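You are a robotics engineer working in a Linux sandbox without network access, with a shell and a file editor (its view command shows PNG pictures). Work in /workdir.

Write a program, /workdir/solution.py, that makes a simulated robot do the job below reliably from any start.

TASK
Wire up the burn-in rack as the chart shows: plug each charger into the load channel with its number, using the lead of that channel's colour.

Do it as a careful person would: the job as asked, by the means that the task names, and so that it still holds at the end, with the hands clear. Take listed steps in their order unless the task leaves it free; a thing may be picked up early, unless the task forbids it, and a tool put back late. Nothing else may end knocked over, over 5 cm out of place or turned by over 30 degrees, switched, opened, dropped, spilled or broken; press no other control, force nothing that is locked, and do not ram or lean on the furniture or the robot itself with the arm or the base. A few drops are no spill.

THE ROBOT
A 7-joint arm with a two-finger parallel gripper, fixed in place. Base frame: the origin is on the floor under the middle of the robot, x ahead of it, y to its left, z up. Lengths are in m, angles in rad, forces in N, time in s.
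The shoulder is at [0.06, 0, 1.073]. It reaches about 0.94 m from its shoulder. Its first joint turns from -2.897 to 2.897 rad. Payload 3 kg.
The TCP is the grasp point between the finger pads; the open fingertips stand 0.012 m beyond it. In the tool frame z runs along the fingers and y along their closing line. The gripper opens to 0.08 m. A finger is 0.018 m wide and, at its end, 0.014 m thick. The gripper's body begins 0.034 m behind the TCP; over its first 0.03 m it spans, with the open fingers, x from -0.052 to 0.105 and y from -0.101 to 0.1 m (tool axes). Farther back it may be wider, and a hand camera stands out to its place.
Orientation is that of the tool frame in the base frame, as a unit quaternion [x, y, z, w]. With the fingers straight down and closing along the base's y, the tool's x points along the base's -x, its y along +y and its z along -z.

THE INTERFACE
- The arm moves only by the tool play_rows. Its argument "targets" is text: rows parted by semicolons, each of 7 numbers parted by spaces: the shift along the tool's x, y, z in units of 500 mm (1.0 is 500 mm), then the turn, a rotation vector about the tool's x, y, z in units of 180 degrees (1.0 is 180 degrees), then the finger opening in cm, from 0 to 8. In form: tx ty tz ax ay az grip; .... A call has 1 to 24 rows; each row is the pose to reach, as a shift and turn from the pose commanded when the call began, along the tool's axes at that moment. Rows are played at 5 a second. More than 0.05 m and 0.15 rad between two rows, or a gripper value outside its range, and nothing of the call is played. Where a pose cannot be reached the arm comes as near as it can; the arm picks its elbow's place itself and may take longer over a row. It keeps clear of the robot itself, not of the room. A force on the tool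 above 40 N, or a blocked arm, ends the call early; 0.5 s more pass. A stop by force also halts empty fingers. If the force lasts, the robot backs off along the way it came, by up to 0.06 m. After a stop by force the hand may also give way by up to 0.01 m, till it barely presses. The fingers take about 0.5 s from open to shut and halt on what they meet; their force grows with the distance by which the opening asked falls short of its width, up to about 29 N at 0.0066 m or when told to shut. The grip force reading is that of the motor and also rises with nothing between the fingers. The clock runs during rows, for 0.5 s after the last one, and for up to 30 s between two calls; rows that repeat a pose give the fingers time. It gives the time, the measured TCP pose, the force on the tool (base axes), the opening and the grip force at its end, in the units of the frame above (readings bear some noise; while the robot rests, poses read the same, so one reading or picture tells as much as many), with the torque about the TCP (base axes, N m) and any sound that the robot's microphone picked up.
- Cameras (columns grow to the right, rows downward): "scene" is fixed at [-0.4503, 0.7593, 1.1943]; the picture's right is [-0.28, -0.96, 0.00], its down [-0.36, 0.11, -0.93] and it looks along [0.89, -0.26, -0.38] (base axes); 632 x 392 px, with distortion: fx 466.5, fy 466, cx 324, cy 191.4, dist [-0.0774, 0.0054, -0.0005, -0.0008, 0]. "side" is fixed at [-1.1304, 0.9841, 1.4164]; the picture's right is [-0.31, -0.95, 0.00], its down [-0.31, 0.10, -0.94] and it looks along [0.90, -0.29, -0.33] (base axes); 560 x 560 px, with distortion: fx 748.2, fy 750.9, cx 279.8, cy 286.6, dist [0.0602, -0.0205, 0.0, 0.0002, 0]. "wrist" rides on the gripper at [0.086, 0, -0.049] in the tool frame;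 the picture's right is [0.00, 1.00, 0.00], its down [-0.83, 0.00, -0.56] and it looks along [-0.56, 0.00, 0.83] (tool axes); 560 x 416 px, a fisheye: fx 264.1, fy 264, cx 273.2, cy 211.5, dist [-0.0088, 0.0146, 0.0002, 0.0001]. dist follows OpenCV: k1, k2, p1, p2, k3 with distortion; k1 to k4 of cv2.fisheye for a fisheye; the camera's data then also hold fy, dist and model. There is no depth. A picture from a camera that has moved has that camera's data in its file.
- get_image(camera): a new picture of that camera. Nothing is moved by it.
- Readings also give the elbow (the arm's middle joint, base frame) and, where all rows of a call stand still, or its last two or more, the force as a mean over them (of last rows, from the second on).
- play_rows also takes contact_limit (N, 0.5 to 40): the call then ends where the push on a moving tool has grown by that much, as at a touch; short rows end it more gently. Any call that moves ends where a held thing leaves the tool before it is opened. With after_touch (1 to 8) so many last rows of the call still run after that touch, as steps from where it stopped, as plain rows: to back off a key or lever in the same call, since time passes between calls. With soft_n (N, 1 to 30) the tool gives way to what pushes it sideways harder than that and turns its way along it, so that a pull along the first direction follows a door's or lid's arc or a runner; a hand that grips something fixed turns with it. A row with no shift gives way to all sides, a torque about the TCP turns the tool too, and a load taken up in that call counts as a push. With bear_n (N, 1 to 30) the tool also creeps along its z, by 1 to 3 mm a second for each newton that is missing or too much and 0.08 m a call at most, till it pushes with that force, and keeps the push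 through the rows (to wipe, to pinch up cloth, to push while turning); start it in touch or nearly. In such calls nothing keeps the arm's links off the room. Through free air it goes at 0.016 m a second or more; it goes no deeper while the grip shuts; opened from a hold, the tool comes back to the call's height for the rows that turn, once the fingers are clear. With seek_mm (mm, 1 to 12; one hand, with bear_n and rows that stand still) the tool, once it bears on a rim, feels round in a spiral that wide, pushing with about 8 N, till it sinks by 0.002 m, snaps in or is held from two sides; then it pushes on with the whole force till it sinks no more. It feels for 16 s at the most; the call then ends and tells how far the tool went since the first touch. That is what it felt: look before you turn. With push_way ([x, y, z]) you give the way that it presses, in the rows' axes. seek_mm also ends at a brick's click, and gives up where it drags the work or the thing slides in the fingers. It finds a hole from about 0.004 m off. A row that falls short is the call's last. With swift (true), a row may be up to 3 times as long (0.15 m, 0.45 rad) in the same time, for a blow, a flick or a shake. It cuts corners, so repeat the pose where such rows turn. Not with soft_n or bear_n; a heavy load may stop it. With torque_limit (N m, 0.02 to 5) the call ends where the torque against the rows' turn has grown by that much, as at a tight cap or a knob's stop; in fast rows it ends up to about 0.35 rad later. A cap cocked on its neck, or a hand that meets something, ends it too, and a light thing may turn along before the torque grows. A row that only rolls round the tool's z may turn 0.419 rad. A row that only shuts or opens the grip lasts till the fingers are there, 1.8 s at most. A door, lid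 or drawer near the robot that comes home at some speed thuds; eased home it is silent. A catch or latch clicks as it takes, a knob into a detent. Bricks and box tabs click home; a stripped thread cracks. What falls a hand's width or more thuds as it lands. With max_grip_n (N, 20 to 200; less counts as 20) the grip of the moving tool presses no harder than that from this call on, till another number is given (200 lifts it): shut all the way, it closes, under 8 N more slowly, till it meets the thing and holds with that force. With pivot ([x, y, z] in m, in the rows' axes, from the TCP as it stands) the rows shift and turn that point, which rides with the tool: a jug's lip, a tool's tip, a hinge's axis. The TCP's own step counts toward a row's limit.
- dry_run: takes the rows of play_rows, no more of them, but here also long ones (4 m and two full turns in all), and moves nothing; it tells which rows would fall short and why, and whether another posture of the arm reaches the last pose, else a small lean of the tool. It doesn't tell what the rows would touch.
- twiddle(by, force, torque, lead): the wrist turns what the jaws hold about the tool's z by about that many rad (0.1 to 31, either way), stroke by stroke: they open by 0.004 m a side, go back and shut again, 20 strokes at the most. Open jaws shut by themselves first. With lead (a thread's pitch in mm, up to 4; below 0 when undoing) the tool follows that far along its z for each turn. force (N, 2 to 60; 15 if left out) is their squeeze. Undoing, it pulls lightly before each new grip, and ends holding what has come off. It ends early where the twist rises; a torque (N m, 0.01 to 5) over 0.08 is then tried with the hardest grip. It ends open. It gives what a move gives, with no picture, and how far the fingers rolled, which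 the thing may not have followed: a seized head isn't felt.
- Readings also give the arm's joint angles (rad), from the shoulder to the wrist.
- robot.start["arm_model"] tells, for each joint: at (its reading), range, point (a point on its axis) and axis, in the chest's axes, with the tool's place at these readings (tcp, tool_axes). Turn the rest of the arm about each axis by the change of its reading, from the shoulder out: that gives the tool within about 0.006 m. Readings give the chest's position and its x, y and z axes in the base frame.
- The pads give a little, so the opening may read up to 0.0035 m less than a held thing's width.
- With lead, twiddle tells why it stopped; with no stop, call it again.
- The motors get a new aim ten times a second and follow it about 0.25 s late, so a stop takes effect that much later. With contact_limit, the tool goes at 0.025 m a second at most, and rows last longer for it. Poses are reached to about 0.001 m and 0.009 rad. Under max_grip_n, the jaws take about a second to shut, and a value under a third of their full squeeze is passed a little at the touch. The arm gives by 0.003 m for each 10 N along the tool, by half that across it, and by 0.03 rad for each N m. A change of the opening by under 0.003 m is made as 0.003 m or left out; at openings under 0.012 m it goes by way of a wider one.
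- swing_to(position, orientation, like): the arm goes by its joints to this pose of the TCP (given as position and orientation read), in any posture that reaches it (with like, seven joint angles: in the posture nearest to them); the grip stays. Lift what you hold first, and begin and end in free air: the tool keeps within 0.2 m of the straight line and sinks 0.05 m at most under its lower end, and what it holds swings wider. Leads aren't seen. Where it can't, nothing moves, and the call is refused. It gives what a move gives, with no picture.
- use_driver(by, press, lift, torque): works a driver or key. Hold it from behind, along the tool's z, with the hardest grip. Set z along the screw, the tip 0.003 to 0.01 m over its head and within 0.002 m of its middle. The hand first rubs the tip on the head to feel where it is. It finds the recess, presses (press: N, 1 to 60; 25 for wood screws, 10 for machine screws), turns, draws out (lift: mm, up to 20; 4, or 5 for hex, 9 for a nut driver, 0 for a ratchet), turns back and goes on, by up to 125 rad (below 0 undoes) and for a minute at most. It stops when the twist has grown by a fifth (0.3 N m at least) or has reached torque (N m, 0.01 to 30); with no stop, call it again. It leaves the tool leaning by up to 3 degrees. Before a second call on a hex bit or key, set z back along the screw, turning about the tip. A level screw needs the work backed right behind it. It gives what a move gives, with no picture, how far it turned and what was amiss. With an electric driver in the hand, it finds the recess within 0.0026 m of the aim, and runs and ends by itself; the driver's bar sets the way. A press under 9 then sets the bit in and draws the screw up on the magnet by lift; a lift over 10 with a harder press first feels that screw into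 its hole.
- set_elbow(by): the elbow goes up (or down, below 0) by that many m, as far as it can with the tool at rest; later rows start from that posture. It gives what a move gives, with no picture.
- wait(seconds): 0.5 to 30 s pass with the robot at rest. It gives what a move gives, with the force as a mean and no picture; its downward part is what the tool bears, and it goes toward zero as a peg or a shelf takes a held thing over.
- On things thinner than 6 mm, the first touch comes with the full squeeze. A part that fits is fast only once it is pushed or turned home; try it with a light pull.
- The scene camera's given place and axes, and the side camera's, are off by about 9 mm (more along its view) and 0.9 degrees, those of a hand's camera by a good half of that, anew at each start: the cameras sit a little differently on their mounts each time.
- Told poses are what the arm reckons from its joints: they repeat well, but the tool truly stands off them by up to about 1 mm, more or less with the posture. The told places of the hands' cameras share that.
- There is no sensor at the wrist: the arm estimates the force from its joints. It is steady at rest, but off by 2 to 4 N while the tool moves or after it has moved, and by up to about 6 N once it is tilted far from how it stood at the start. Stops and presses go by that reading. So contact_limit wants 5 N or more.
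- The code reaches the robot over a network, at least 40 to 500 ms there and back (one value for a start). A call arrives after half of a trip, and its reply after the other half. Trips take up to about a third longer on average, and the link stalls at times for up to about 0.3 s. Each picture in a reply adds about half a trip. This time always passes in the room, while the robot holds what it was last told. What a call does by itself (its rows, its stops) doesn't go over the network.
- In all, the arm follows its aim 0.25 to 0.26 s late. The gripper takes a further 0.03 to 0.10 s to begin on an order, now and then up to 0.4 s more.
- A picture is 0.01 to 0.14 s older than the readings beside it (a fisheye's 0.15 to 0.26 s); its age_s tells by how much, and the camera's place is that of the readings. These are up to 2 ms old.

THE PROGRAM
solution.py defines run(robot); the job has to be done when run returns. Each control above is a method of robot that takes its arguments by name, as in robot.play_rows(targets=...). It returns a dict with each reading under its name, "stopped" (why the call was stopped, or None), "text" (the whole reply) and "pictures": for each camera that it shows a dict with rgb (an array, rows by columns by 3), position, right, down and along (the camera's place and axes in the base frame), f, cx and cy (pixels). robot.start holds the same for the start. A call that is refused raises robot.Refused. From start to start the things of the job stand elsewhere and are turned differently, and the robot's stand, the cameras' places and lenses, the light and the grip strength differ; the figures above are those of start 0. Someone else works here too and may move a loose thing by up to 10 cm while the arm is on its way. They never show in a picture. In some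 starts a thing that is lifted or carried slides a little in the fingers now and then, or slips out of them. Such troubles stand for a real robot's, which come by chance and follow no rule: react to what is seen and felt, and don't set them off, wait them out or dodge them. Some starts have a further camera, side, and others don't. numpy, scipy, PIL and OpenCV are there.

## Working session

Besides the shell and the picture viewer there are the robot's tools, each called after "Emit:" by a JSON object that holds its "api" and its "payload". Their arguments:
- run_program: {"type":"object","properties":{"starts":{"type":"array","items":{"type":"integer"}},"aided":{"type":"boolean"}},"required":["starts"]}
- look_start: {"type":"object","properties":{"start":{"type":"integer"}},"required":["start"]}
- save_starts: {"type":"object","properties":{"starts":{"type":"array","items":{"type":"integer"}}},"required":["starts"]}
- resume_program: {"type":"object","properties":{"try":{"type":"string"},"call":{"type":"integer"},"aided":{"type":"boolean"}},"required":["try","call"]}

Start 0 reads:
time: 0.0
position: [0.3942, 0.1174, 1.0567]
orientation: [-0.002, 1.0, 0.0, 0.001]
wrist_force: [0.0, 0.0, 0.0]
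ft_torque: [0.0, 0.0, 0.0]
grip_width: 0.0799
finger_force: 0.0
joint angles: [0.405, -0.597, -0.065, 2.681, -0.044, 1.054, 0.37]
elbow: [-0.0381, -0.0481, 1.3809]
chest position: [0.0002, -0.0, 1.073]
chest axes: [[1.0, 0.0004, 0.0], [-0.0004, 1.0, 0.0], [0.0, 0.0, 1.0]]
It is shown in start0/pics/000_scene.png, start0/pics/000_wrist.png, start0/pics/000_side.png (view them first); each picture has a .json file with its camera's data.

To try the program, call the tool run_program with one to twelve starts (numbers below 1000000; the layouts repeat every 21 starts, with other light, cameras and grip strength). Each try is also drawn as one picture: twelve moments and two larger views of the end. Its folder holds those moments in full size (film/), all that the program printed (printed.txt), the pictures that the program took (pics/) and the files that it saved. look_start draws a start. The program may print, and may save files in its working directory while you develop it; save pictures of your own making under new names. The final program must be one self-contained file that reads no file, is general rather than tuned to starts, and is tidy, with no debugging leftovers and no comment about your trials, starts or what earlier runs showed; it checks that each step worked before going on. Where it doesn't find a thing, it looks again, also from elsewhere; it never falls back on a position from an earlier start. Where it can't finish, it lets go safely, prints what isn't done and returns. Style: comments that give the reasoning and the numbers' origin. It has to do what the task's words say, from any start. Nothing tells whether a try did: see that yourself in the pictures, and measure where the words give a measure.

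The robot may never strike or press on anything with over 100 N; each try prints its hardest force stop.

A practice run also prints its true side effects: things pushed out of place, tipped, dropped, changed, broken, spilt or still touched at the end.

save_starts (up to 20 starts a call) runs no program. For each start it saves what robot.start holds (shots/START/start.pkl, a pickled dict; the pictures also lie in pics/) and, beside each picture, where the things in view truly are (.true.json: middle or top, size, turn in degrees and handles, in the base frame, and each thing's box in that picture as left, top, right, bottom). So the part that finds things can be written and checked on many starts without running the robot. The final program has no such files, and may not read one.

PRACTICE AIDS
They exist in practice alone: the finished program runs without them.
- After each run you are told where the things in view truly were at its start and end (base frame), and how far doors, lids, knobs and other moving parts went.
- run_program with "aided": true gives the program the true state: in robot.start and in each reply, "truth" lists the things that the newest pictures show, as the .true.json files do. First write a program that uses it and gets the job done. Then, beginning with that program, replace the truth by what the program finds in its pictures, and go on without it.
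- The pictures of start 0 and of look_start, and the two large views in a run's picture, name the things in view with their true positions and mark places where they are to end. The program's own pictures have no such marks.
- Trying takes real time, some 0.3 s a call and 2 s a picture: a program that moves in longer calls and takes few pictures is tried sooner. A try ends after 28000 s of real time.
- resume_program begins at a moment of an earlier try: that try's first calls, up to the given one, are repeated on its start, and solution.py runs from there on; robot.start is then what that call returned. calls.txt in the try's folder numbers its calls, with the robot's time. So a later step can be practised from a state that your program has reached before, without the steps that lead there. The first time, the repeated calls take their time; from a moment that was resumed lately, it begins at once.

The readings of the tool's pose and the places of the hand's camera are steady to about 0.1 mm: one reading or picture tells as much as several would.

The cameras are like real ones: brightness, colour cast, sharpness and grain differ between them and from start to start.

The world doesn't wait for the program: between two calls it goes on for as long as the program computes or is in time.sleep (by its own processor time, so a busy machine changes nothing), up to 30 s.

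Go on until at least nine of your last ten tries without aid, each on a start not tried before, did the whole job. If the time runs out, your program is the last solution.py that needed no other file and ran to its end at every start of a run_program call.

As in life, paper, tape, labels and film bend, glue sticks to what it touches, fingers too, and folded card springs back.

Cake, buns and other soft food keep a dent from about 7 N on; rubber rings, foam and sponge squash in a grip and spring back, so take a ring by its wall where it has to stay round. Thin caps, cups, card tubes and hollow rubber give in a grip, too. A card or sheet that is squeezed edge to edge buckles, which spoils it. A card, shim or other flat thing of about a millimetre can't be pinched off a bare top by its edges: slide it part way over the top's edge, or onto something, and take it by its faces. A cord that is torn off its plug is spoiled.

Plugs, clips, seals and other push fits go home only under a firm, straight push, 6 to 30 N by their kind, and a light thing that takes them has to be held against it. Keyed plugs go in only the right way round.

```bash
cd /workdir; ls -laR . | head -50; cat start0/pics/*.json; nproc; free -g; python3 -V; pip list 2>/dev/null
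```

```text
.:
total 16
drwxr-xr-x  4 agent agent 4096 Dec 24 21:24 .
drwxr-xr-x 22 root  root  4096 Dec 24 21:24 ..
drwxr-xr-x  2 agent agent 4096 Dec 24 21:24 pics
drwxr-xr-x  3 agent agent 4096 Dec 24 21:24 start0

./pics:
total 8
drwxr-xr-x 2 agent agent 4096 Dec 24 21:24 .
drwxr-xr-x 4 agent agent 4096 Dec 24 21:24 ..

./start0:
total 12
drwxr-xr-x 3 agent agent 4096 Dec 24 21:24 .
drwxr-xr-x 4 agent agent 4096 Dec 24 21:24 ..
drwxr-xr-x 2 agent agent 4096 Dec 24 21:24 pics

./start0/pics:
total 1156
drwxr-xr-x 2 agent agent   4096 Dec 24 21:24 .
drwxr-xr-x 3 agent agent   4096 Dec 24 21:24 ..
-rw-r--r-- 1 agent agent    280 Jan  1  1970 000_scene.json
-rw-r--r-- 1 agent agent 357735 Jan  1  1970 000_scene.png
-rw-r--r-- 1 agent agent    274 Jan  1  1970 000_side.json
-rw-r--r-- 1 agent agent 470350 Jan  1  1970 000_side.png
-rw-r--r-- 1 agent agent    271 Jan  1  1970 000_wrist.json
-rw-r--r-- 1 agent agent 329210 Jan  1  1970 000_wrist.png
{"position": [-0.4503, 0.7593, 1.1943], "right": [-0.2839, -0.9589, 0.0], "down": [-0.3631, 0.1075, -0.9255], "along": [0.8875, -0.2627, -0.3787], "f": 466.5, "cx": 324.0, "cy": 191.4, "fy": 466.0, "dist": [-0.0774, 0.0054, -0.0005, -0.0008, 0], "model": "radial", "age_s": 0.037}{"position": [-1.1304, 0.9841, 1.4164], "right": [-0.3064, -0.9519, 0.0], "down": [-0.3138, 0.101, -0.9441], "along": [0.8987, -0.2893, -0.3297], "f": 748.2, "cx": 279.8, "cy": 286.6, "fy": 750.9, "dist": [0.0602, -0.0205, 0.0, 0.0002, 0], "model": "radial", "age_s": 0.046}{"position": [0.3081, 0.1176, 1.1053], "right": [-0.0048, 1.0, 0.0011], "down": [0.8254, 0.0034, 0.5644], "along": [0.5644, 0.0036, -0.8255], "f": 264.1, "cx": 273.2, "cy": 211.5, "fy": 264.0, "dist": [-0.0088, 0.0146, 0.0002, 0.0001], "model": "fisheye", "age_s": 0.225}2
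               total        used        free      shared  buff/cache   available
Mem:               3           0           3           0           0           3
Swap:              0           0           0
Python 3.13.15
```

View /workdir/start0/pics/000_scene.png

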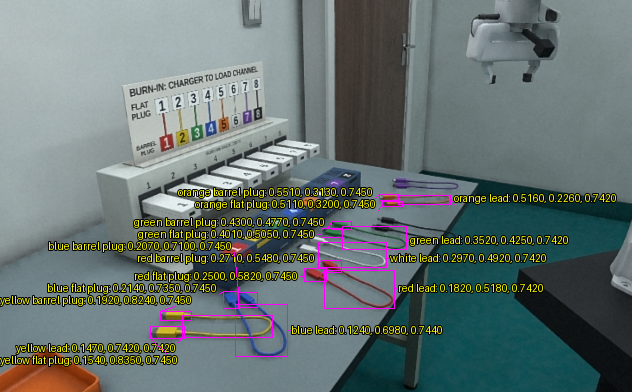

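View /workdir/start0/pics/000_wrist.png

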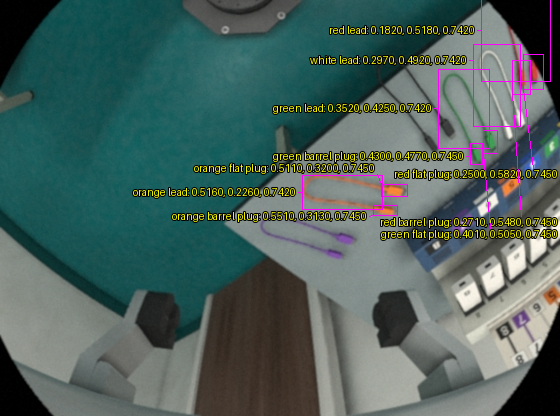

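View /workdir/start0/pics/000_side.png

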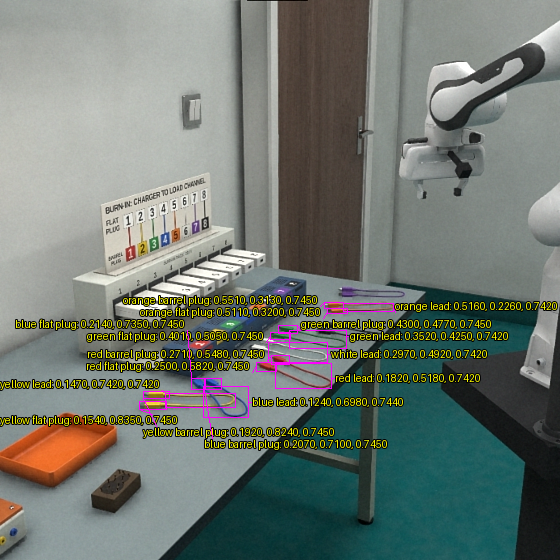

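Emit:
{"api": "save_starts", "payload": {"starts": [0,1,2,3,4,5,6,7,8,9]}}

```text
shots/0: start.pkl, pics/000_scene.true.json, pics/000_wrist.true.json, pics/000_side.true.json
shots/1: start.pkl, pics/000_scene.true.json, pics/000_wrist.true.json, pics/000_side.true.json
shots/2: start.pkl, pics/000_scene.true.json, pics/000_wrist.true.json, pics/000_side.true.json
shots/3: start.pkl, pics/000_scene.true.json, pics/000_wrist.true.json, pics/000_side.true.json
shots/4: start.pkl, pics/000_scene.true.json, pics/000_wrist.true.json, pics/000_side.true.json
shots/5: start.pkl, pics/000_scene.true.json, pics/000_wrist.true.json, pics/000_side.true.json
shots/6: start.pkl, pics/000_scene.true.json, pics/000_wrist.true.json, pics/000_side.true.json
shots/7: start.pkl, pics/000_scene.true.json, pics/000_wrist.true.json, pics/000_side.true.json
shots/8: start.pkl, pics/000_scene.true.json, pics/000_wrist.true.json, pics/000_side.true.json
shots/9: start.pkl, pics/000_scene.true.json, pics/000_wrist.true.json, pics/000_side.true.json
```

```bash
cd /workdir; ls -R shots/0 shots/1; python3 -c "
import pickle
d=pickle.load(open('shots/0/start.pkl','rb'))
for k,v in d.items():
    if k=='pictures':
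        for c,p in v.items(): print(c,{a:(b.shape if a=='rgb' else b) for a,b in p.items()})
    else: print(k,':',v)
"; python3 -m json.tool shots/0/pics/000_scene.true.json | tr -d ' \n' | sed 's/},/},\n/g'; python3 -c "import cv2,scipy,numpy,PIL;print(cv2.__version__,scipy.__version__,numpy.__version__,PIL.__version__)"; python3 -c "import matplotlib"; python3 -c "import sklearn"; python3 -c "import torch"; which gcc g++
```

```text
shots/0:
pics
start.pkl

shots/0/pics:
000_scene.json
000_scene.png
000_scene.true.json
000_side.json
000_side.png
000_side.true.json
000_wrist.json
000_wrist.png
000_wrist.true.json

shots/1:
pics
start.pkl

shots/1/pics:
000_scene.json
000_scene.png
000_scene.true.json
000_side.json
000_side.png
000_side.true.json
000_wrist.json
000_wrist.png
000_wrist.true.json
stopped : None
text : time: 0.0
position: [0.3942, 0.1174, 1.0567]
orientation: [-0.002, 1.0, 0.0, 0.001]
wrist_force: [0.0, 0.0, 0.0]
ft_torque: [0.0, 0.0, 0.0]
grip_width: 0.0799
finger_force: 0.0
joint angles: [0.405, -0.597, -0.065, 2.681, -0.044, 1.054, 0.37]
elbow: [-0.0381, -0.0481, 1.3809]
chest position: [0.0002, -0.0, 1.073]
chest axes: [[1.0, 0.0004, 0.0], [-0.0004, 1.0, 0.0], [0.0, 0.0, 1.0]]
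time : 0.0
position : [0.3942, 0.1174, 1.0567]
orientation : [-0.002, 1.0, 0.0, 0.001]
wrist_force : [0.0, 0.0, 0.0]
ft_torque : [0.0, 0.0, 0.0]
grip_width : 0.0799
finger_force : 0.0
joint angles : [0.405, -0.597, -0.065, 2.681, -0.044, 1.054, 0.37]
elbow : [-0.0381, -0.0481, 1.3809]
chest position : [0.0002, -0.0, 1.073]
chest axes : [[1.0, 0.0004, 0.0], [-0.0004, 1.0, 0.0], [0.0, 0.0, 1.0]]
scene {'position': array([-0.4503,  0.7593,  1.1943]), 'right': array([-0.2839, -0.9589,  0.    ]), 'down': array([-0.3631,  0.1075, -0.9255]), 'along': array([ 0.8875, -0.2627, -0.3787]), 'f': 466.5, 'cx': 324.0, 'cy': 191.4, 'fy': 466.0, 'dist': array([-0.0774,  0.0054, -0.0005, -0.0008,  0.    ]), 'model': 'radial', 'age_s': 0.037, 'rgb': (392, 632, 3)}
wrist {'position': array([0.3081, 0.1176, 1.1053]), 'right': array([-0.0048,  1.    ,  0.0011]), 'down': array([0.8254, 0.0034, 0.5644]), 'along': array([ 0.5644,  0.0036, -0.8255]), 'f': 264.1, 'cx': 273.2, 'cy': 211.5, 'fy': 264.0, 'dist': array([-0.0088,  0.0146,  0.0002,  0.0001]), 'model': 'fisheye', 'age_s': 0.225, 'rgb': (416, 560, 3)}
side {'position': array([-1.1304,  0.9841,  1.4164]), 'right': array([-0.3064, -0.9519,  0.    ]), 'down': array([-0.3138,  0.101 , -0.9441]), 'along': array([ 0.8987, -0.2893, -0.3297]), 'f': 748.2, 'cx': 279.8, 'cy': 286.6, 'fy': 750.9, 'dist': array([ 0.0602, -0.0205,  0.    ,  0.0002,  0.    ]), 'model': 'radial', 'age_s': 0.046, 'rgb': (560, 560, 3)}
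arm_model : {'at': [0.40579, -0.59638, -0.06475, 2.68135, -0.04294, 1.054, 0.37018], 'range': [[-2.86234, 2.86234], [-1.72788, 1.72788], [-2.86234, 2.86234], [0.10472, 3.03687], [-2.86234, 2.86234], [-0.57596, 3.12414], [-3.64774, 2.07694]], 'point': [[0.06, 0.0, 0.0], [0.06, 0.0, 0.0], [-0.1031, -0.0701, 0.2614], [-0.0384, -0.0481, 0.3077], [0.312, 0.0852, 0.1904], [0.312, 0.0852, 0.1904], [0.3941, 0.1173, 0.0836]], 'axis': [[0.0, 0.0, 1.0], [-0.3947, 0.9188, 0.0], [-0.5161, -0.2217, 0.8274], [-0.3447, 0.938, 0.0364], [0.8107, 0.317, -0.4923], [-0.3646, 0.9312, -0.001], [0.0023, -0.0001, -1.0]], 'slides': [False, False, False, False, False, False, False], 'tcp': [0.3944, 0.1173, -0.0164], 'tool_axes': [[-1.0, -0.0031, -0.0023], [-0.0031, 1.0, -0.0001], [0.0023, -0.0001, -1.0]]}
{"time_s":0.0,"things":[{"name":"redlead","centre":[0.182,0.518,0.742],"corners":[[0.231,0.57,0.745],[0.129,0.506,0.742],[0.142,0.479,0.742],[0.251,0.536,0.745]],"top_z":0.745,"box":[324,270,394,308]},
{"name":"redflatplug","centre":[0.25,0.582,0.745],"size":[0.016,0.009,0.048],"yaw":-59.0,"tilt":90,"foot_top_z":[0.74,0.749],"box":[304,268,326,281]},
{"name":"redbarrelplug","centre":[0.271,0.548,0.745],"size":[0.011,0.011,0.048],"yaw":-59.0,"tilt":90,"foot_top_z":[0.74,0.751],"box":[321,260,341,272]},
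{"name":"yellowlead","centre":[0.147,0.742,0.742],"corners":[[0.185,0.802,0.745],[0.147,0.813,0.745],[0.119,0.694,0.742],[0.145,0.683,0.742]],"top_z":0.745,"box":[182,315,272,337]},
{"name":"yellowflatplug","centre":[0.154,0.835,0.745],"size":[0.016,0.009,0.048],"yaw":-17.0,"tilt":90,"foot_top_z":[0.74,0.749],"box":[150,326,184,338]},
{"name":"yellowbarrelplug","centre":[0.192,0.824,0.745],"size":[0.011,0.011,0.048],"yaw":-17.0,"tilt":90,"foot_top_z":[0.74,0.751],"box":[160,311,191,320]},
{"name":"greenlead","centre":[0.352,0.425,0.742],"corners":[[0.414,0.46,0.745],[0.385,0.488,0.745],[0.304,0.395,0.742],[0.329,0.375,0.742]],"top_z":0.745,"box":[342,226,406,249]},
{"name":"greenflatplug","centre":[0.401,0.505,0.745],"size":[0.016,0.009,0.048],"yaw":-44.0,"tilt":90,"foot_top_z":[0.74,0.749],"box":[321,228,342,237]},
{"name":"greenbarrelplug","centre":[0.43,0.477,0.745],"size":[0.011,0.011,0.048],"yaw":-44.0,"tilt":90,"foot_top_z":[0.74,0.751],"box":[331,221,351,229]},
{"name":"bluelead","centre":[0.124,0.698,0.744],"corners":[[0.192,0.73,0.746],[0.07,0.704,0.743],[0.073,0.676,0.742],[0.186,0.698,0.745]],"top_z":0.746,"box":[235,304,287,356]},
{"name":"blueflatplug","centre":[0.214,0.735,0.745],"size":[0.016,0.009,0.048],"yaw":-77.0,"tilt":88,"foot_top_z":[0.74,0.75],"box":[223,291,238,308]},
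{"name":"bluebarrelplug","centre":[0.207,0.71,0.745],"size":[0.011,0.011,0.048],"yaw":-62.0,"tilt":90,"foot_top_z":[0.74,0.751],"box":[238,292,257,307]},
{"name":"orangelead","centre":[0.516,0.226,0.742],"corners":[[0.547,0.29,0.745],[0.507,0.297,0.745],[0.494,0.175,0.742],[0.522,0.168,0.742]],"top_z":0.745,"box":[398,195,450,204]},
{"name":"orangeflatplug","centre":[0.511,0.32,0.745],"size":[0.016,0.009,0.048],"yaw":-10.0,"tilt":90,"foot_top_z":[0.74,0.749],"box":[382,201,402,206]},
{"name":"orangebarrelplug","centre":[0.551,0.313,0.745],"size":[0.011,0.011,0.048],"yaw":-10.0,"tilt":90,"foot_top_z":[0.74,0.751],"box":[379,194,398,200]},
{"name":"whitelead","centre":[0.297,0.492,0.742],"corners":[[0.359,0.528,0.745],[0.33,0.556,0.745],[0.249,0.462,0.742],[0.274,0.442,0.742]],"top_z":0.745,"box":[318,242,386,267]}]}4.12.0 1.16.1 2.3.5 12.3.0Traceback (most recent call last):
  File "<string>", line 1, in <module>
    import matplotlib
ModuleNotFoundError: No module named 'matplotlib'
Traceback (most recent call last):
  File "<string>", line 1, in <module>
    import sklearn
ModuleNotFoundError: No module named 'sklearn'
Traceback (most recent call last):
  File "<string>", line 1, in <module>
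    import torch
ModuleNotFoundError: No module named 'torch'
which: no gcc in (/usr/local/sbin:/usr/local/bin:/usr/sbin:/usr/bin:/sbin:/bin)
which: no g++ in (/usr/local/sbin:/usr/local/bin:/usr/sbin:/usr/bin:/sbin:/bin)
```

Emit:
{"api": "save_starts", "payload": {"starts": [10,11,12,13,14,15,16,17,18,19,20]}}

```text
shots/10: start.pkl, pics/000_scene.true.json, pics/000_wrist.true.json, pics/000_side.true.json
shots/11: start.pkl, pics/000_scene.true.json, pics/000_wrist.true.json, pics/000_side.true.json
shots/12: start.pkl, pics/000_scene.true.json, pics/000_wrist.true.json, pics/000_side.true.json
shots/13: start.pkl, pics/000_scene.true.json, pics/000_wrist.true.json, pics/000_side.true.json
shots/14: start.pkl, pics/000_scene.true.json, pics/000_wrist.true.json, pics/000_side.true.json
shots/15: start.pkl, pics/000_scene.true.json, pics/000_wrist.true.json, pics/000_side.true.json
shots/16: start.pkl, pics/000_scene.true.json, pics/000_wrist.true.json, pics/000_side.true.json
shots/17: start.pkl, pics/000_scene.true.json, pics/000_wrist.true.json, pics/000_side.true.json
shots/18: start.pkl, pics/000_scene.true.json, pics/000_wrist.true.json, pics/000_side.true.json
shots/19: start.pkl, pics/000_scene.true.json, pics/000_wrist.true.json, pics/000_side.true.json
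shots/20: start.pkl, pics/000_scene.true.json, pics/000_wrist.true.json, pics/000_side.true.json
```

```bash
cd /workdir; mkdir -p v; cat > t_mont.py <<'E'
import pickle,cv2,numpy as np,sys
def load(s): return pickle.load(open(f'shots/{s}/start.pkl','rb'))
if __name__=='__main__':
  for s in range(21):
    d=load(s); print(s,d['position'],d['orientation'],d['joint angles'],{k:(v['rgb'].shape,v['f'],v['position'].round(2).tolist()) for k,v in d['pictures'].items()}, d['chest position'])
  for g in range(0,21,6):
    ims=[]
    for s in range(g,min(g+6,21)):
        im=load(s)['pictures']['scene']['rgb'][:,:,::-1].copy()
        im=cv2.resize(im,(640,400)); cv2.putText(im,str(s),(5,25),0,1,(0,0,255),2); ims.append(im)
    while len(ims)<6: ims.append(np.zeros_like(ims[0]))
    cv2.imwrite(f'v/scene{g}.png',np.vstack([np.hstack(ims[i:i+2]) for i in (0,2,4)]))
E
python3 t_mont.py; python3 -c "
import json
for c in ['wrist','side']:
  for t in json.load(open(f'shots/0/pics/000_{c}.true.json'))['things']: print(t)
"
```

```text
0 [0.3942, 0.1174, 1.0567] [-0.002, 1.0, 0.0, 0.001] [0.405, -0.597, -0.065, 2.681, -0.044, 1.054, 0.37] {'scene': ((392, 632, 3), 466.5, [-0.45, 0.76, 1.19]), 'wrist': ((416, 560, 3), 264.1, [0.31, 0.12, 1.11]), 'side': ((560, 560, 3), 748.2, [-1.13, 0.98, 1.42])} [0.0002, -0.0, 1.073]
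1 [0.2225, 0.3933, 1.0263] [0.001, 1.0, 0.0, 0.001] [1.157, -0.314, 0.021, 2.532, 0.007, 0.922, 1.175] {'scene': ((392, 632, 3), 468.8, [0.37, 1.02, 1.12]), 'wrist': ((416, 560, 3), 264.1, [0.14, 0.39, 1.08]), 'side': ((560, 560, 3), 453.9, [0.48, -0.6, 1.19])} [-0.0002, -0.0, 1.073]
2 [-0.0112, 0.3805, 1.0103] [-0.001, 1.0, 0.0, 0.0] [1.066, -0.525, 0.688, 2.649, 0.401, 0.951, 1.442] {'scene': ((392, 632, 3), 460.0, [-0.62, 0.67, 1.07]), 'wrist': ((416, 560, 3), 264.1, [-0.1, 0.38, 1.06]), 'side': ((560, 560, 3), 621.7, [0.36, -0.29, 1.07])} [-0.0, -0.0001, 1.073]
3 [0.4752, 0.1231, 1.015] [0.0, 1.0, 0.0, 0.0] [0.283, -0.272, 0.007, 2.524, 0.002, 0.89, 0.286] {'scene': ((392, 632, 3), 473.1, [0.15, 0.81, 1.38]), 'wrist': ((416, 560, 3), 264.1, [0.39, 0.12, 1.06]), 'side': ((560, 560, 3), 637.1, [-0.04, -0.47, 1.1])} [-0.0, -0.0001, 1.0729]
4 [0.1626, 0.3479, 1.092] [0.0, 1.0, 0.0, 0.0] [1.267, -0.597, 0.016, 2.59, 0.009, 1.15, 1.276] {'scene': ((392, 632, 3), 439.2, [-0.41, 0.96, 1.12]), 'wrist': ((416, 560, 3), 264.1, [0.08, 0.35, 1.14]), 'side': ((560, 560, 3), 493.0, [0.46, -0.38, 1.12])} [0.0, -0.0, 1.0732]
5 [0.378, 0.3046, 1.0446] [0.0, 1.0, 0.0, 0.001] [0.761, -0.291, 0.003, 2.459, 0.0, 0.972, 0.763] {'scene': ((392, 632, 3), 490.4, [-0.55, 0.6, 1.1]), 'wrist': ((416, 560, 3), 264.1, [0.29, 0.3, 1.09]), 'side': ((560, 560, 3), 546.2, [0.5, -0.34, 1.1])} [-0.0001, -0.0, 1.073]
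6 [0.2349, 0.3182, 1.0202] [0.0, 1.0, 0.0, 0.0] [1.052, -0.511, 0.016, 2.717, 0.009, 0.935, 1.061] {'scene': ((392, 632, 3), 468.8, [-0.56, 0.73, 1.11]), 'wrist': ((416, 560, 3), 264.1, [0.15, 0.32, 1.07]), 'side': ((560, 560, 3), 656.0, [0.3, -0.39, 1.11])} [0.0001, 0.0001, 1.0729]
7 [0.0867, 0.4469, 1.0985] [0.0, 1.0, 0.0, 0.0] [1.269, -0.332, 0.223, 2.344, 0.08, 1.122, 1.445] {'scene': ((392, 632, 3), 469.9, [-0.47, 0.74, 1.07]), 'wrist': ((416, 560, 3), 264.1, [0.0, 0.45, 1.15]), 'side': ((560, 560, 3), 748.2, [0.91, -0.55, 1.13])} [-0.0, -0.0001, 1.0729]
8 [0.4269, 0.0807, 1.0395] [0.0, 1.0, 0.0, 0.0] [0.204, -0.496, 0.01, 2.653, 0.007, 0.984, 0.211] {'scene': ((392, 632, 3), 462.9, [-0.36, 0.88, 1.1]), 'wrist': ((416, 560, 3), 264.1, [0.34, 0.08, 1.09]), 'side': ((560, 560, 3), 748.2, [-1.11, 0.69, 1.57])} [-0.0001, 0.0001, 1.0728]
9 [0.2773, 0.3704, 1.0289] [0.0, 1.0, 0.0, 0.0] [1.035, -0.304, 0.005, 2.515, 0.002, 0.93, 1.038] {'scene': ((392, 632, 3), 476.9, [0.02, 1.0, 1.19]), 'wrist': ((416, 560, 3), 264.1, [0.19, 0.37, 1.08]), 'side': ((560, 560, 3), 547.2, [0.34, -0.53, 1.19])} [0.0, -0.0001, 1.073]
10 [-0.0246, 0.4098, 1.0543] [-0.001, 1.0, -0.001, 0.0] [1.115, -0.459, 0.623, 2.498, 0.302, 1.047, 1.529] {'scene': ((392, 632, 3), 500.1, [-0.47, 0.79, 1.81]), 'wrist': ((416, 560, 3), 264.1, [-0.11, 0.41, 1.1]), 'side': ((560, 560, 3), 475.2, [0.46, -0.26, 1.23])} [0.0, -0.0002, 1.073]
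11 [0.1765, 0.4676, 1.0818] [0.0, 1.0, 0.0, 0.0] [1.304, -0.204, 0.021, 2.271, 0.005, 1.073, 1.323] {'scene': ((392, 632, 3), 460.7, [-0.47, 0.63, 1.11]), 'wrist': ((416, 560, 3), 264.1, [0.09, 0.47, 1.13]), 'side': ((560, 560, 3), 530.1, [0.54, -0.31, 1.11])} [-0.0, -0.0, 1.073]
12 [0.1691, 0.4644, 1.1037] [0.0, 1.0, 0.001, 0.0] [1.333, -0.236, 0.005, 2.246, 0.002, 1.129, 1.339] {'scene': ((392, 632, 3), 448.7, [-0.49, 0.72, 1.26]), 'wrist': ((416, 560, 3), 264.1, [0.08, 0.46, 1.15]), 'side': ((560, 560, 3), 491.5, [0.37, -0.35, 1.28])} [-0.0001, -0.0, 1.0731]
13 [0.4596, 0.2407, 1.0097] [-0.001, 1.0, -0.001, -0.001] [0.541, -0.162, 0.002, 2.424, 0.0, 0.881, 0.541] {'scene': ((392, 632, 3), 478.8, [-0.61, 0.63, 1.14]), 'wrist': ((416, 560, 3), 264.1, [0.37, 0.24, 1.06]), 'side': ((560, 560, 3), 748.2, [-1.27, 0.71, 1.51])} [0.0, -0.0001, 1.073]
14 [0.429, 0.2527, 1.0775] [-0.001, 1.0, 0.0, 0.0] [0.581, -0.305, 0.017, 2.384, 0.007, 1.063, 0.593] {'scene': ((392, 632, 3), 376.0, [-0.35, 0.64, 1.57]), 'wrist': ((416, 560, 3), 264.1, [0.34, 0.25, 1.13]), 'side': ((560, 560, 3), 654.1, [0.3, -0.32, 1.19])} [0.0001, 0.0, 1.0729]
15 [0.0776, 0.4805, 1.0451] [0.0, 1.0, 0.0, 0.0] [1.145, -0.182, 0.377, 2.334, 0.08, 0.979, 1.473] {'scene': ((392, 632, 3), 500.1, [-0.77, 0.53, 1.65]), 'wrist': ((416, 560, 3), 264.1, [-0.01, 0.48, 1.09]), 'side': ((560, 560, 3), 523.6, [-0.48, 0.93, 1.22])} [-0.0, 0.0, 1.073]
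16 [-0.1432, 0.4638, 1.0447] [0.0, 1.0, 0.0, 0.0] [1.438, -0.11, 0.534, 2.25, 0.066, 0.986, 1.932] {'scene': ((392, 632, 3), 490.5, [-0.55, 0.62, 1.16]), 'wrist': ((416, 560, 3), 264.1, [-0.23, 0.46, 1.09]), 'side': ((560, 560, 3), 516.5, [0.47, -0.34, 1.22])} [0.0001, 0.0002, 1.0733]
17 [0.1164, 0.3611, 1.0213] [0.0, 1.0, 0.0, 0.0] [1.377, -0.506, 0.04, 2.71, 0.024, 0.937, 1.396] {'scene': ((392, 632, 3), 441.2, [-0.37, 0.66, 1.38]), 'wrist': ((416, 560, 3), 264.1, [0.03, 0.36, 1.07]), 'side': ((560, 560, 3), 748.2, [-1.18, 0.82, 1.35])} [0.0001, -0.0, 1.0728]
18 [0.3927, 0.0873, 1.023] [0.001, 1.0, 0.0, -0.001] [0.374, -0.59, -0.119, 2.765, -0.08, 0.965, 0.321] {'scene': ((392, 632, 3), 500.1, [-0.31, 0.27, 1.06]), 'wrist': ((416, 560, 3), 264.1, [0.31, 0.09, 1.07]), 'side': ((560, 560, 3), 748.2, [-0.8, 0.89, 1.53])} [-0.0, 0.0001, 1.0729]
19 [0.3629, 0.4261, 1.0174] [0.0, 1.0, 0.0, 0.0] [0.949, -0.012, 0.003, 2.229, 0.0, 0.925, 0.953] {'scene': ((392, 632, 3), 413.7, [0.19, -0.32, 1.54]), 'wrist': ((416, 560, 3), 264.1, [0.28, 0.43, 1.07]), 'side': ((560, 560, 3), 748.2, [-0.19, 1.1, 1.4])} [-0.0, 0.0, 1.073]
20 [0.5087, 0.1876, 1.0457] [0.0, 1.0, 0.0, 0.0] [0.394, -0.152, 0.002, 2.313, 0.0, 0.981, 0.394] {'scene': ((392, 632, 3), 487.6, [0.74, 0.56, 1.37]), 'wrist': ((416, 560, 3), 264.1, [0.42, 0.19, 1.09]), 'side': ((560, 560, 3), 508.1, [-0.14, -0.66, 1.19])} [-0.0, 0.0, 1.073]
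{'name': 'red lead', 'centre': [0.182, 0.518, 0.742], 'corners': [[0.231, 0.57, 0.745], [0.129, 0.506, 0.742], [0.142, 0.479, 0.742], [0.251, 0.536, 0.745]], 'top_z': 0.745, 'box': [481, -25, 550, 81]}
{'name': 'red flat plug', 'centre': [0.25, 0.582, 0.745], 'size': [0.016, 0.009, 0.048], 'yaw': -59.0, 'tilt': 90, 'foot_top_z': [0.74, 0.749], 'box': [523, 54, 543, 89]}
{'name': 'red barrel plug', 'centre': [0.271, 0.548, 0.745], 'size': [0.011, 0.011, 0.048], 'yaw': -59.0, 'tilt': 90, 'foot_top_z': [0.74, 0.751], 'box': [512, 60, 530, 94]}
{'name': 'yellow lead', 'centre': [0.147, 0.742, 0.742], 'corners': [[0.185, 0.802, 0.745], [0.147, 0.813, 0.745], [0.119, 0.694, 0.742], [0.145, 0.683, 0.742]], 'top_z': 0.745}
{'name': 'yellow flat plug', 'centre': [0.154, 0.835, 0.745], 'size': [0.016, 0.009, 0.048], 'yaw': -17.0, 'tilt': 90, 'foot_top_z': [0.74, 0.749]}
{'name': 'yellow barrel plug', 'centre': [0.192, 0.824, 0.745], 'size': [0.011, 0.011, 0.048], 'yaw': -17.0, 'tilt': 90, 'foot_top_z': [0.74, 0.751]}
{'name': 'green lead', 'centre': [0.352, 0.425, 0.742], 'corners': [[0.414, 0.46, 0.745], [0.385, 0.488, 0.745], [0.304, 0.395, 0.742], [0.329, 0.375, 0.742]], 'top_z': 0.745, 'box': [438, 69, 489, 148]}
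{'name': 'green flat plug', 'centre': [0.401, 0.505, 0.745], 'size': [0.016, 0.009, 0.048], 'yaw': -44.0, 'tilt': 90, 'foot_top_z': [0.74, 0.749], 'box': [483, 130, 497, 153]}
{'name': 'green barrel plug', 'centre': [0.43, 0.477, 0.745], 'size': [0.011, 0.011, 0.048], 'yaw': -44.0, 'tilt': 90, 'foot_top_z': [0.74, 0.751], 'box': [470, 143, 482, 164]}
{'name': 'blue lead', 'centre': [0.124, 0.698, 0.744], 'corners': [[0.192, 0.73, 0.746], [0.07, 0.704, 0.743], [0.073, 0.676, 0.742], [0.186, 0.698, 0.745]], 'top_z': 0.746}
{'name': 'blue flat plug', 'centre': [0.214, 0.735, 0.745], 'size': [0.016, 0.009, 0.048], 'yaw': -77.0, 'tilt': 88, 'foot_top_z': [0.74, 0.75]}
{'name': 'blue barrel plug', 'centre': [0.207, 0.71, 0.745], 'size': [0.011, 0.011, 0.048], 'yaw': -62.0, 'tilt': 90, 'foot_top_z': [0.74, 0.751]}
{'name': 'orange lead', 'centre': [0.516, 0.226, 0.742], 'corners': [[0.547, 0.29, 0.745], [0.507, 0.297, 0.745], [0.494, 0.175, 0.742], [0.522, 0.168, 0.742]], 'top_z': 0.745, 'box': [302, 175, 382, 209]}
{'name': 'orange flat plug', 'centre': [0.511, 0.32, 0.745], 'size': [0.016, 0.009, 0.048], 'yaw': -10.0, 'tilt': 90, 'foot_top_z': [0.74, 0.749], 'box': [381, 184, 407, 196]}
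{'name': 'orange barrel plug', 'centre': [0.551, 0.313, 0.745], 'size': [0.011, 0.011, 0.048], 'yaw': -10.0, 'tilt': 90, 'foot_top_z': [0.74, 0.751], 'box': [373, 205, 397, 215]}
{'name': 'white lead', 'centre': [0.297, 0.492, 0.742], 'corners': [[0.359, 0.528, 0.745], [0.33, 0.556, 0.745], [0.249, 0.462, 0.742], [0.274, 0.442, 0.742]], 'top_z': 0.745, 'box': [473, 44, 520, 126]}
{'name': 'red lead', 'centre': [0.182, 0.518, 0.742], 'corners': [[0.231, 0.57, 0.745], [0.129, 0.506, 0.742], [0.142, 0.479, 0.742], [0.251, 0.536, 0.745]], 'top_z': 0.745, 'box': [275, 363, 331, 388]}
{'name': 'red flat plug', 'centre': [0.25, 0.582, 0.745], 'size': [0.016, 0.009, 0.048], 'yaw': -59.0, 'tilt': 90, 'foot_top_z': [0.74, 0.749], 'box': [256, 362, 276, 371]}
{'name': 'red barrel plug', 'centre': [0.271, 0.548, 0.745], 'size': [0.011, 0.011, 0.048], 'yaw': -59.0, 'tilt': 90, 'foot_top_z': [0.74, 0.751], 'box': [271, 355, 289, 364]}
{'name': 'yellow lead', 'centre': [0.147, 0.742, 0.742], 'corners': [[0.185, 0.802, 0.745], [0.147, 0.813, 0.745], [0.119, 0.694, 0.742], [0.145, 0.683, 0.742]], 'top_z': 0.745, 'box': [165, 393, 235, 407]}
{'name': 'yellow flat plug', 'centre': [0.154, 0.835, 0.745], 'size': [0.016, 0.009, 0.048], 'yaw': -17.0, 'tilt': 90, 'foot_top_z': [0.74, 0.749], 'box': [139, 401, 166, 409]}
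{'name': 'yellow barrel plug', 'centre': [0.192, 0.824, 0.745], 'size': [0.011, 0.011, 0.048], 'yaw': -17.0, 'tilt': 90, 'foot_top_z': [0.74, 0.751], 'box': [143, 391, 169, 398]}
{'name': 'green lead', 'centre': [0.352, 0.425, 0.742], 'corners': [[0.414, 0.46, 0.745], [0.385, 0.488, 0.745], [0.304, 0.395, 0.742], [0.329, 0.375, 0.742]], 'top_z': 0.745, 'box': [289, 330, 346, 348]}
{'name': 'green flat plug', 'centre': [0.401, 0.505, 0.745], 'size': [0.016, 0.009, 0.048], 'yaw': -44.0, 'tilt': 90, 'foot_top_z': [0.74, 0.749], 'box': [270, 332, 290, 339]}
{'name': 'green barrel plug', 'centre': [0.43, 0.477, 0.745], 'size': [0.011, 0.011, 0.048], 'yaw': -44.0, 'tilt': 90, 'foot_top_z': [0.74, 0.751], 'box': [278, 325, 297, 333]}
{'name': 'blue lead', 'centre': [0.124, 0.698, 0.744], 'corners': [[0.192, 0.73, 0.746], [0.07, 0.704, 0.743], [0.073, 0.676, 0.742], [0.186, 0.698, 0.745]], 'top_z': 0.746, 'box': [203, 386, 248, 417]}
{'name': 'blue flat plug', 'centre': [0.214, 0.735, 0.745], 'size': [0.016, 0.009, 0.048], 'yaw': -77.0, 'tilt': 88, 'foot_top_z': [0.74, 0.75], 'box': [191, 378, 205, 389]}
{'name': 'blue barrel plug', 'centre': [0.207, 0.71, 0.745], 'size': [0.011, 0.011, 0.048], 'yaw': -62.0, 'tilt': 90, 'foot_top_z': [0.74, 0.751], 'box': [204, 378, 221, 389]}
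{'name': 'orange lead', 'centre': [0.516, 0.226, 0.742], 'corners': [[0.547, 0.29, 0.745], [0.507, 0.297, 0.745], [0.494, 0.175, 0.742], [0.522, 0.168, 0.742]], 'top_z': 0.745, 'box': [343, 303, 393, 311]}
{'name': 'orange flat plug', 'centre': [0.511, 0.32, 0.745], 'size': [0.016, 0.009, 0.048], 'yaw': -10.0, 'tilt': 90, 'foot_top_z': [0.74, 0.749], 'box': [327, 308, 347, 313]}
{'name': 'orange barrel plug', 'centre': [0.551, 0.313, 0.745], 'size': [0.011, 0.011, 0.048], 'yaw': -10.0, 'tilt': 90, 'foot_top_z': [0.74, 0.751], 'box': [324, 302, 343, 308]}
{'name': 'white lead', 'centre': [0.297, 0.492, 0.742], 'corners': [[0.359, 0.528, 0.745], [0.33, 0.556, 0.745], [0.249, 0.462, 0.742], [0.274, 0.442, 0.742]], 'top_z': 0.745, 'box': [268, 342, 327, 362]}
```

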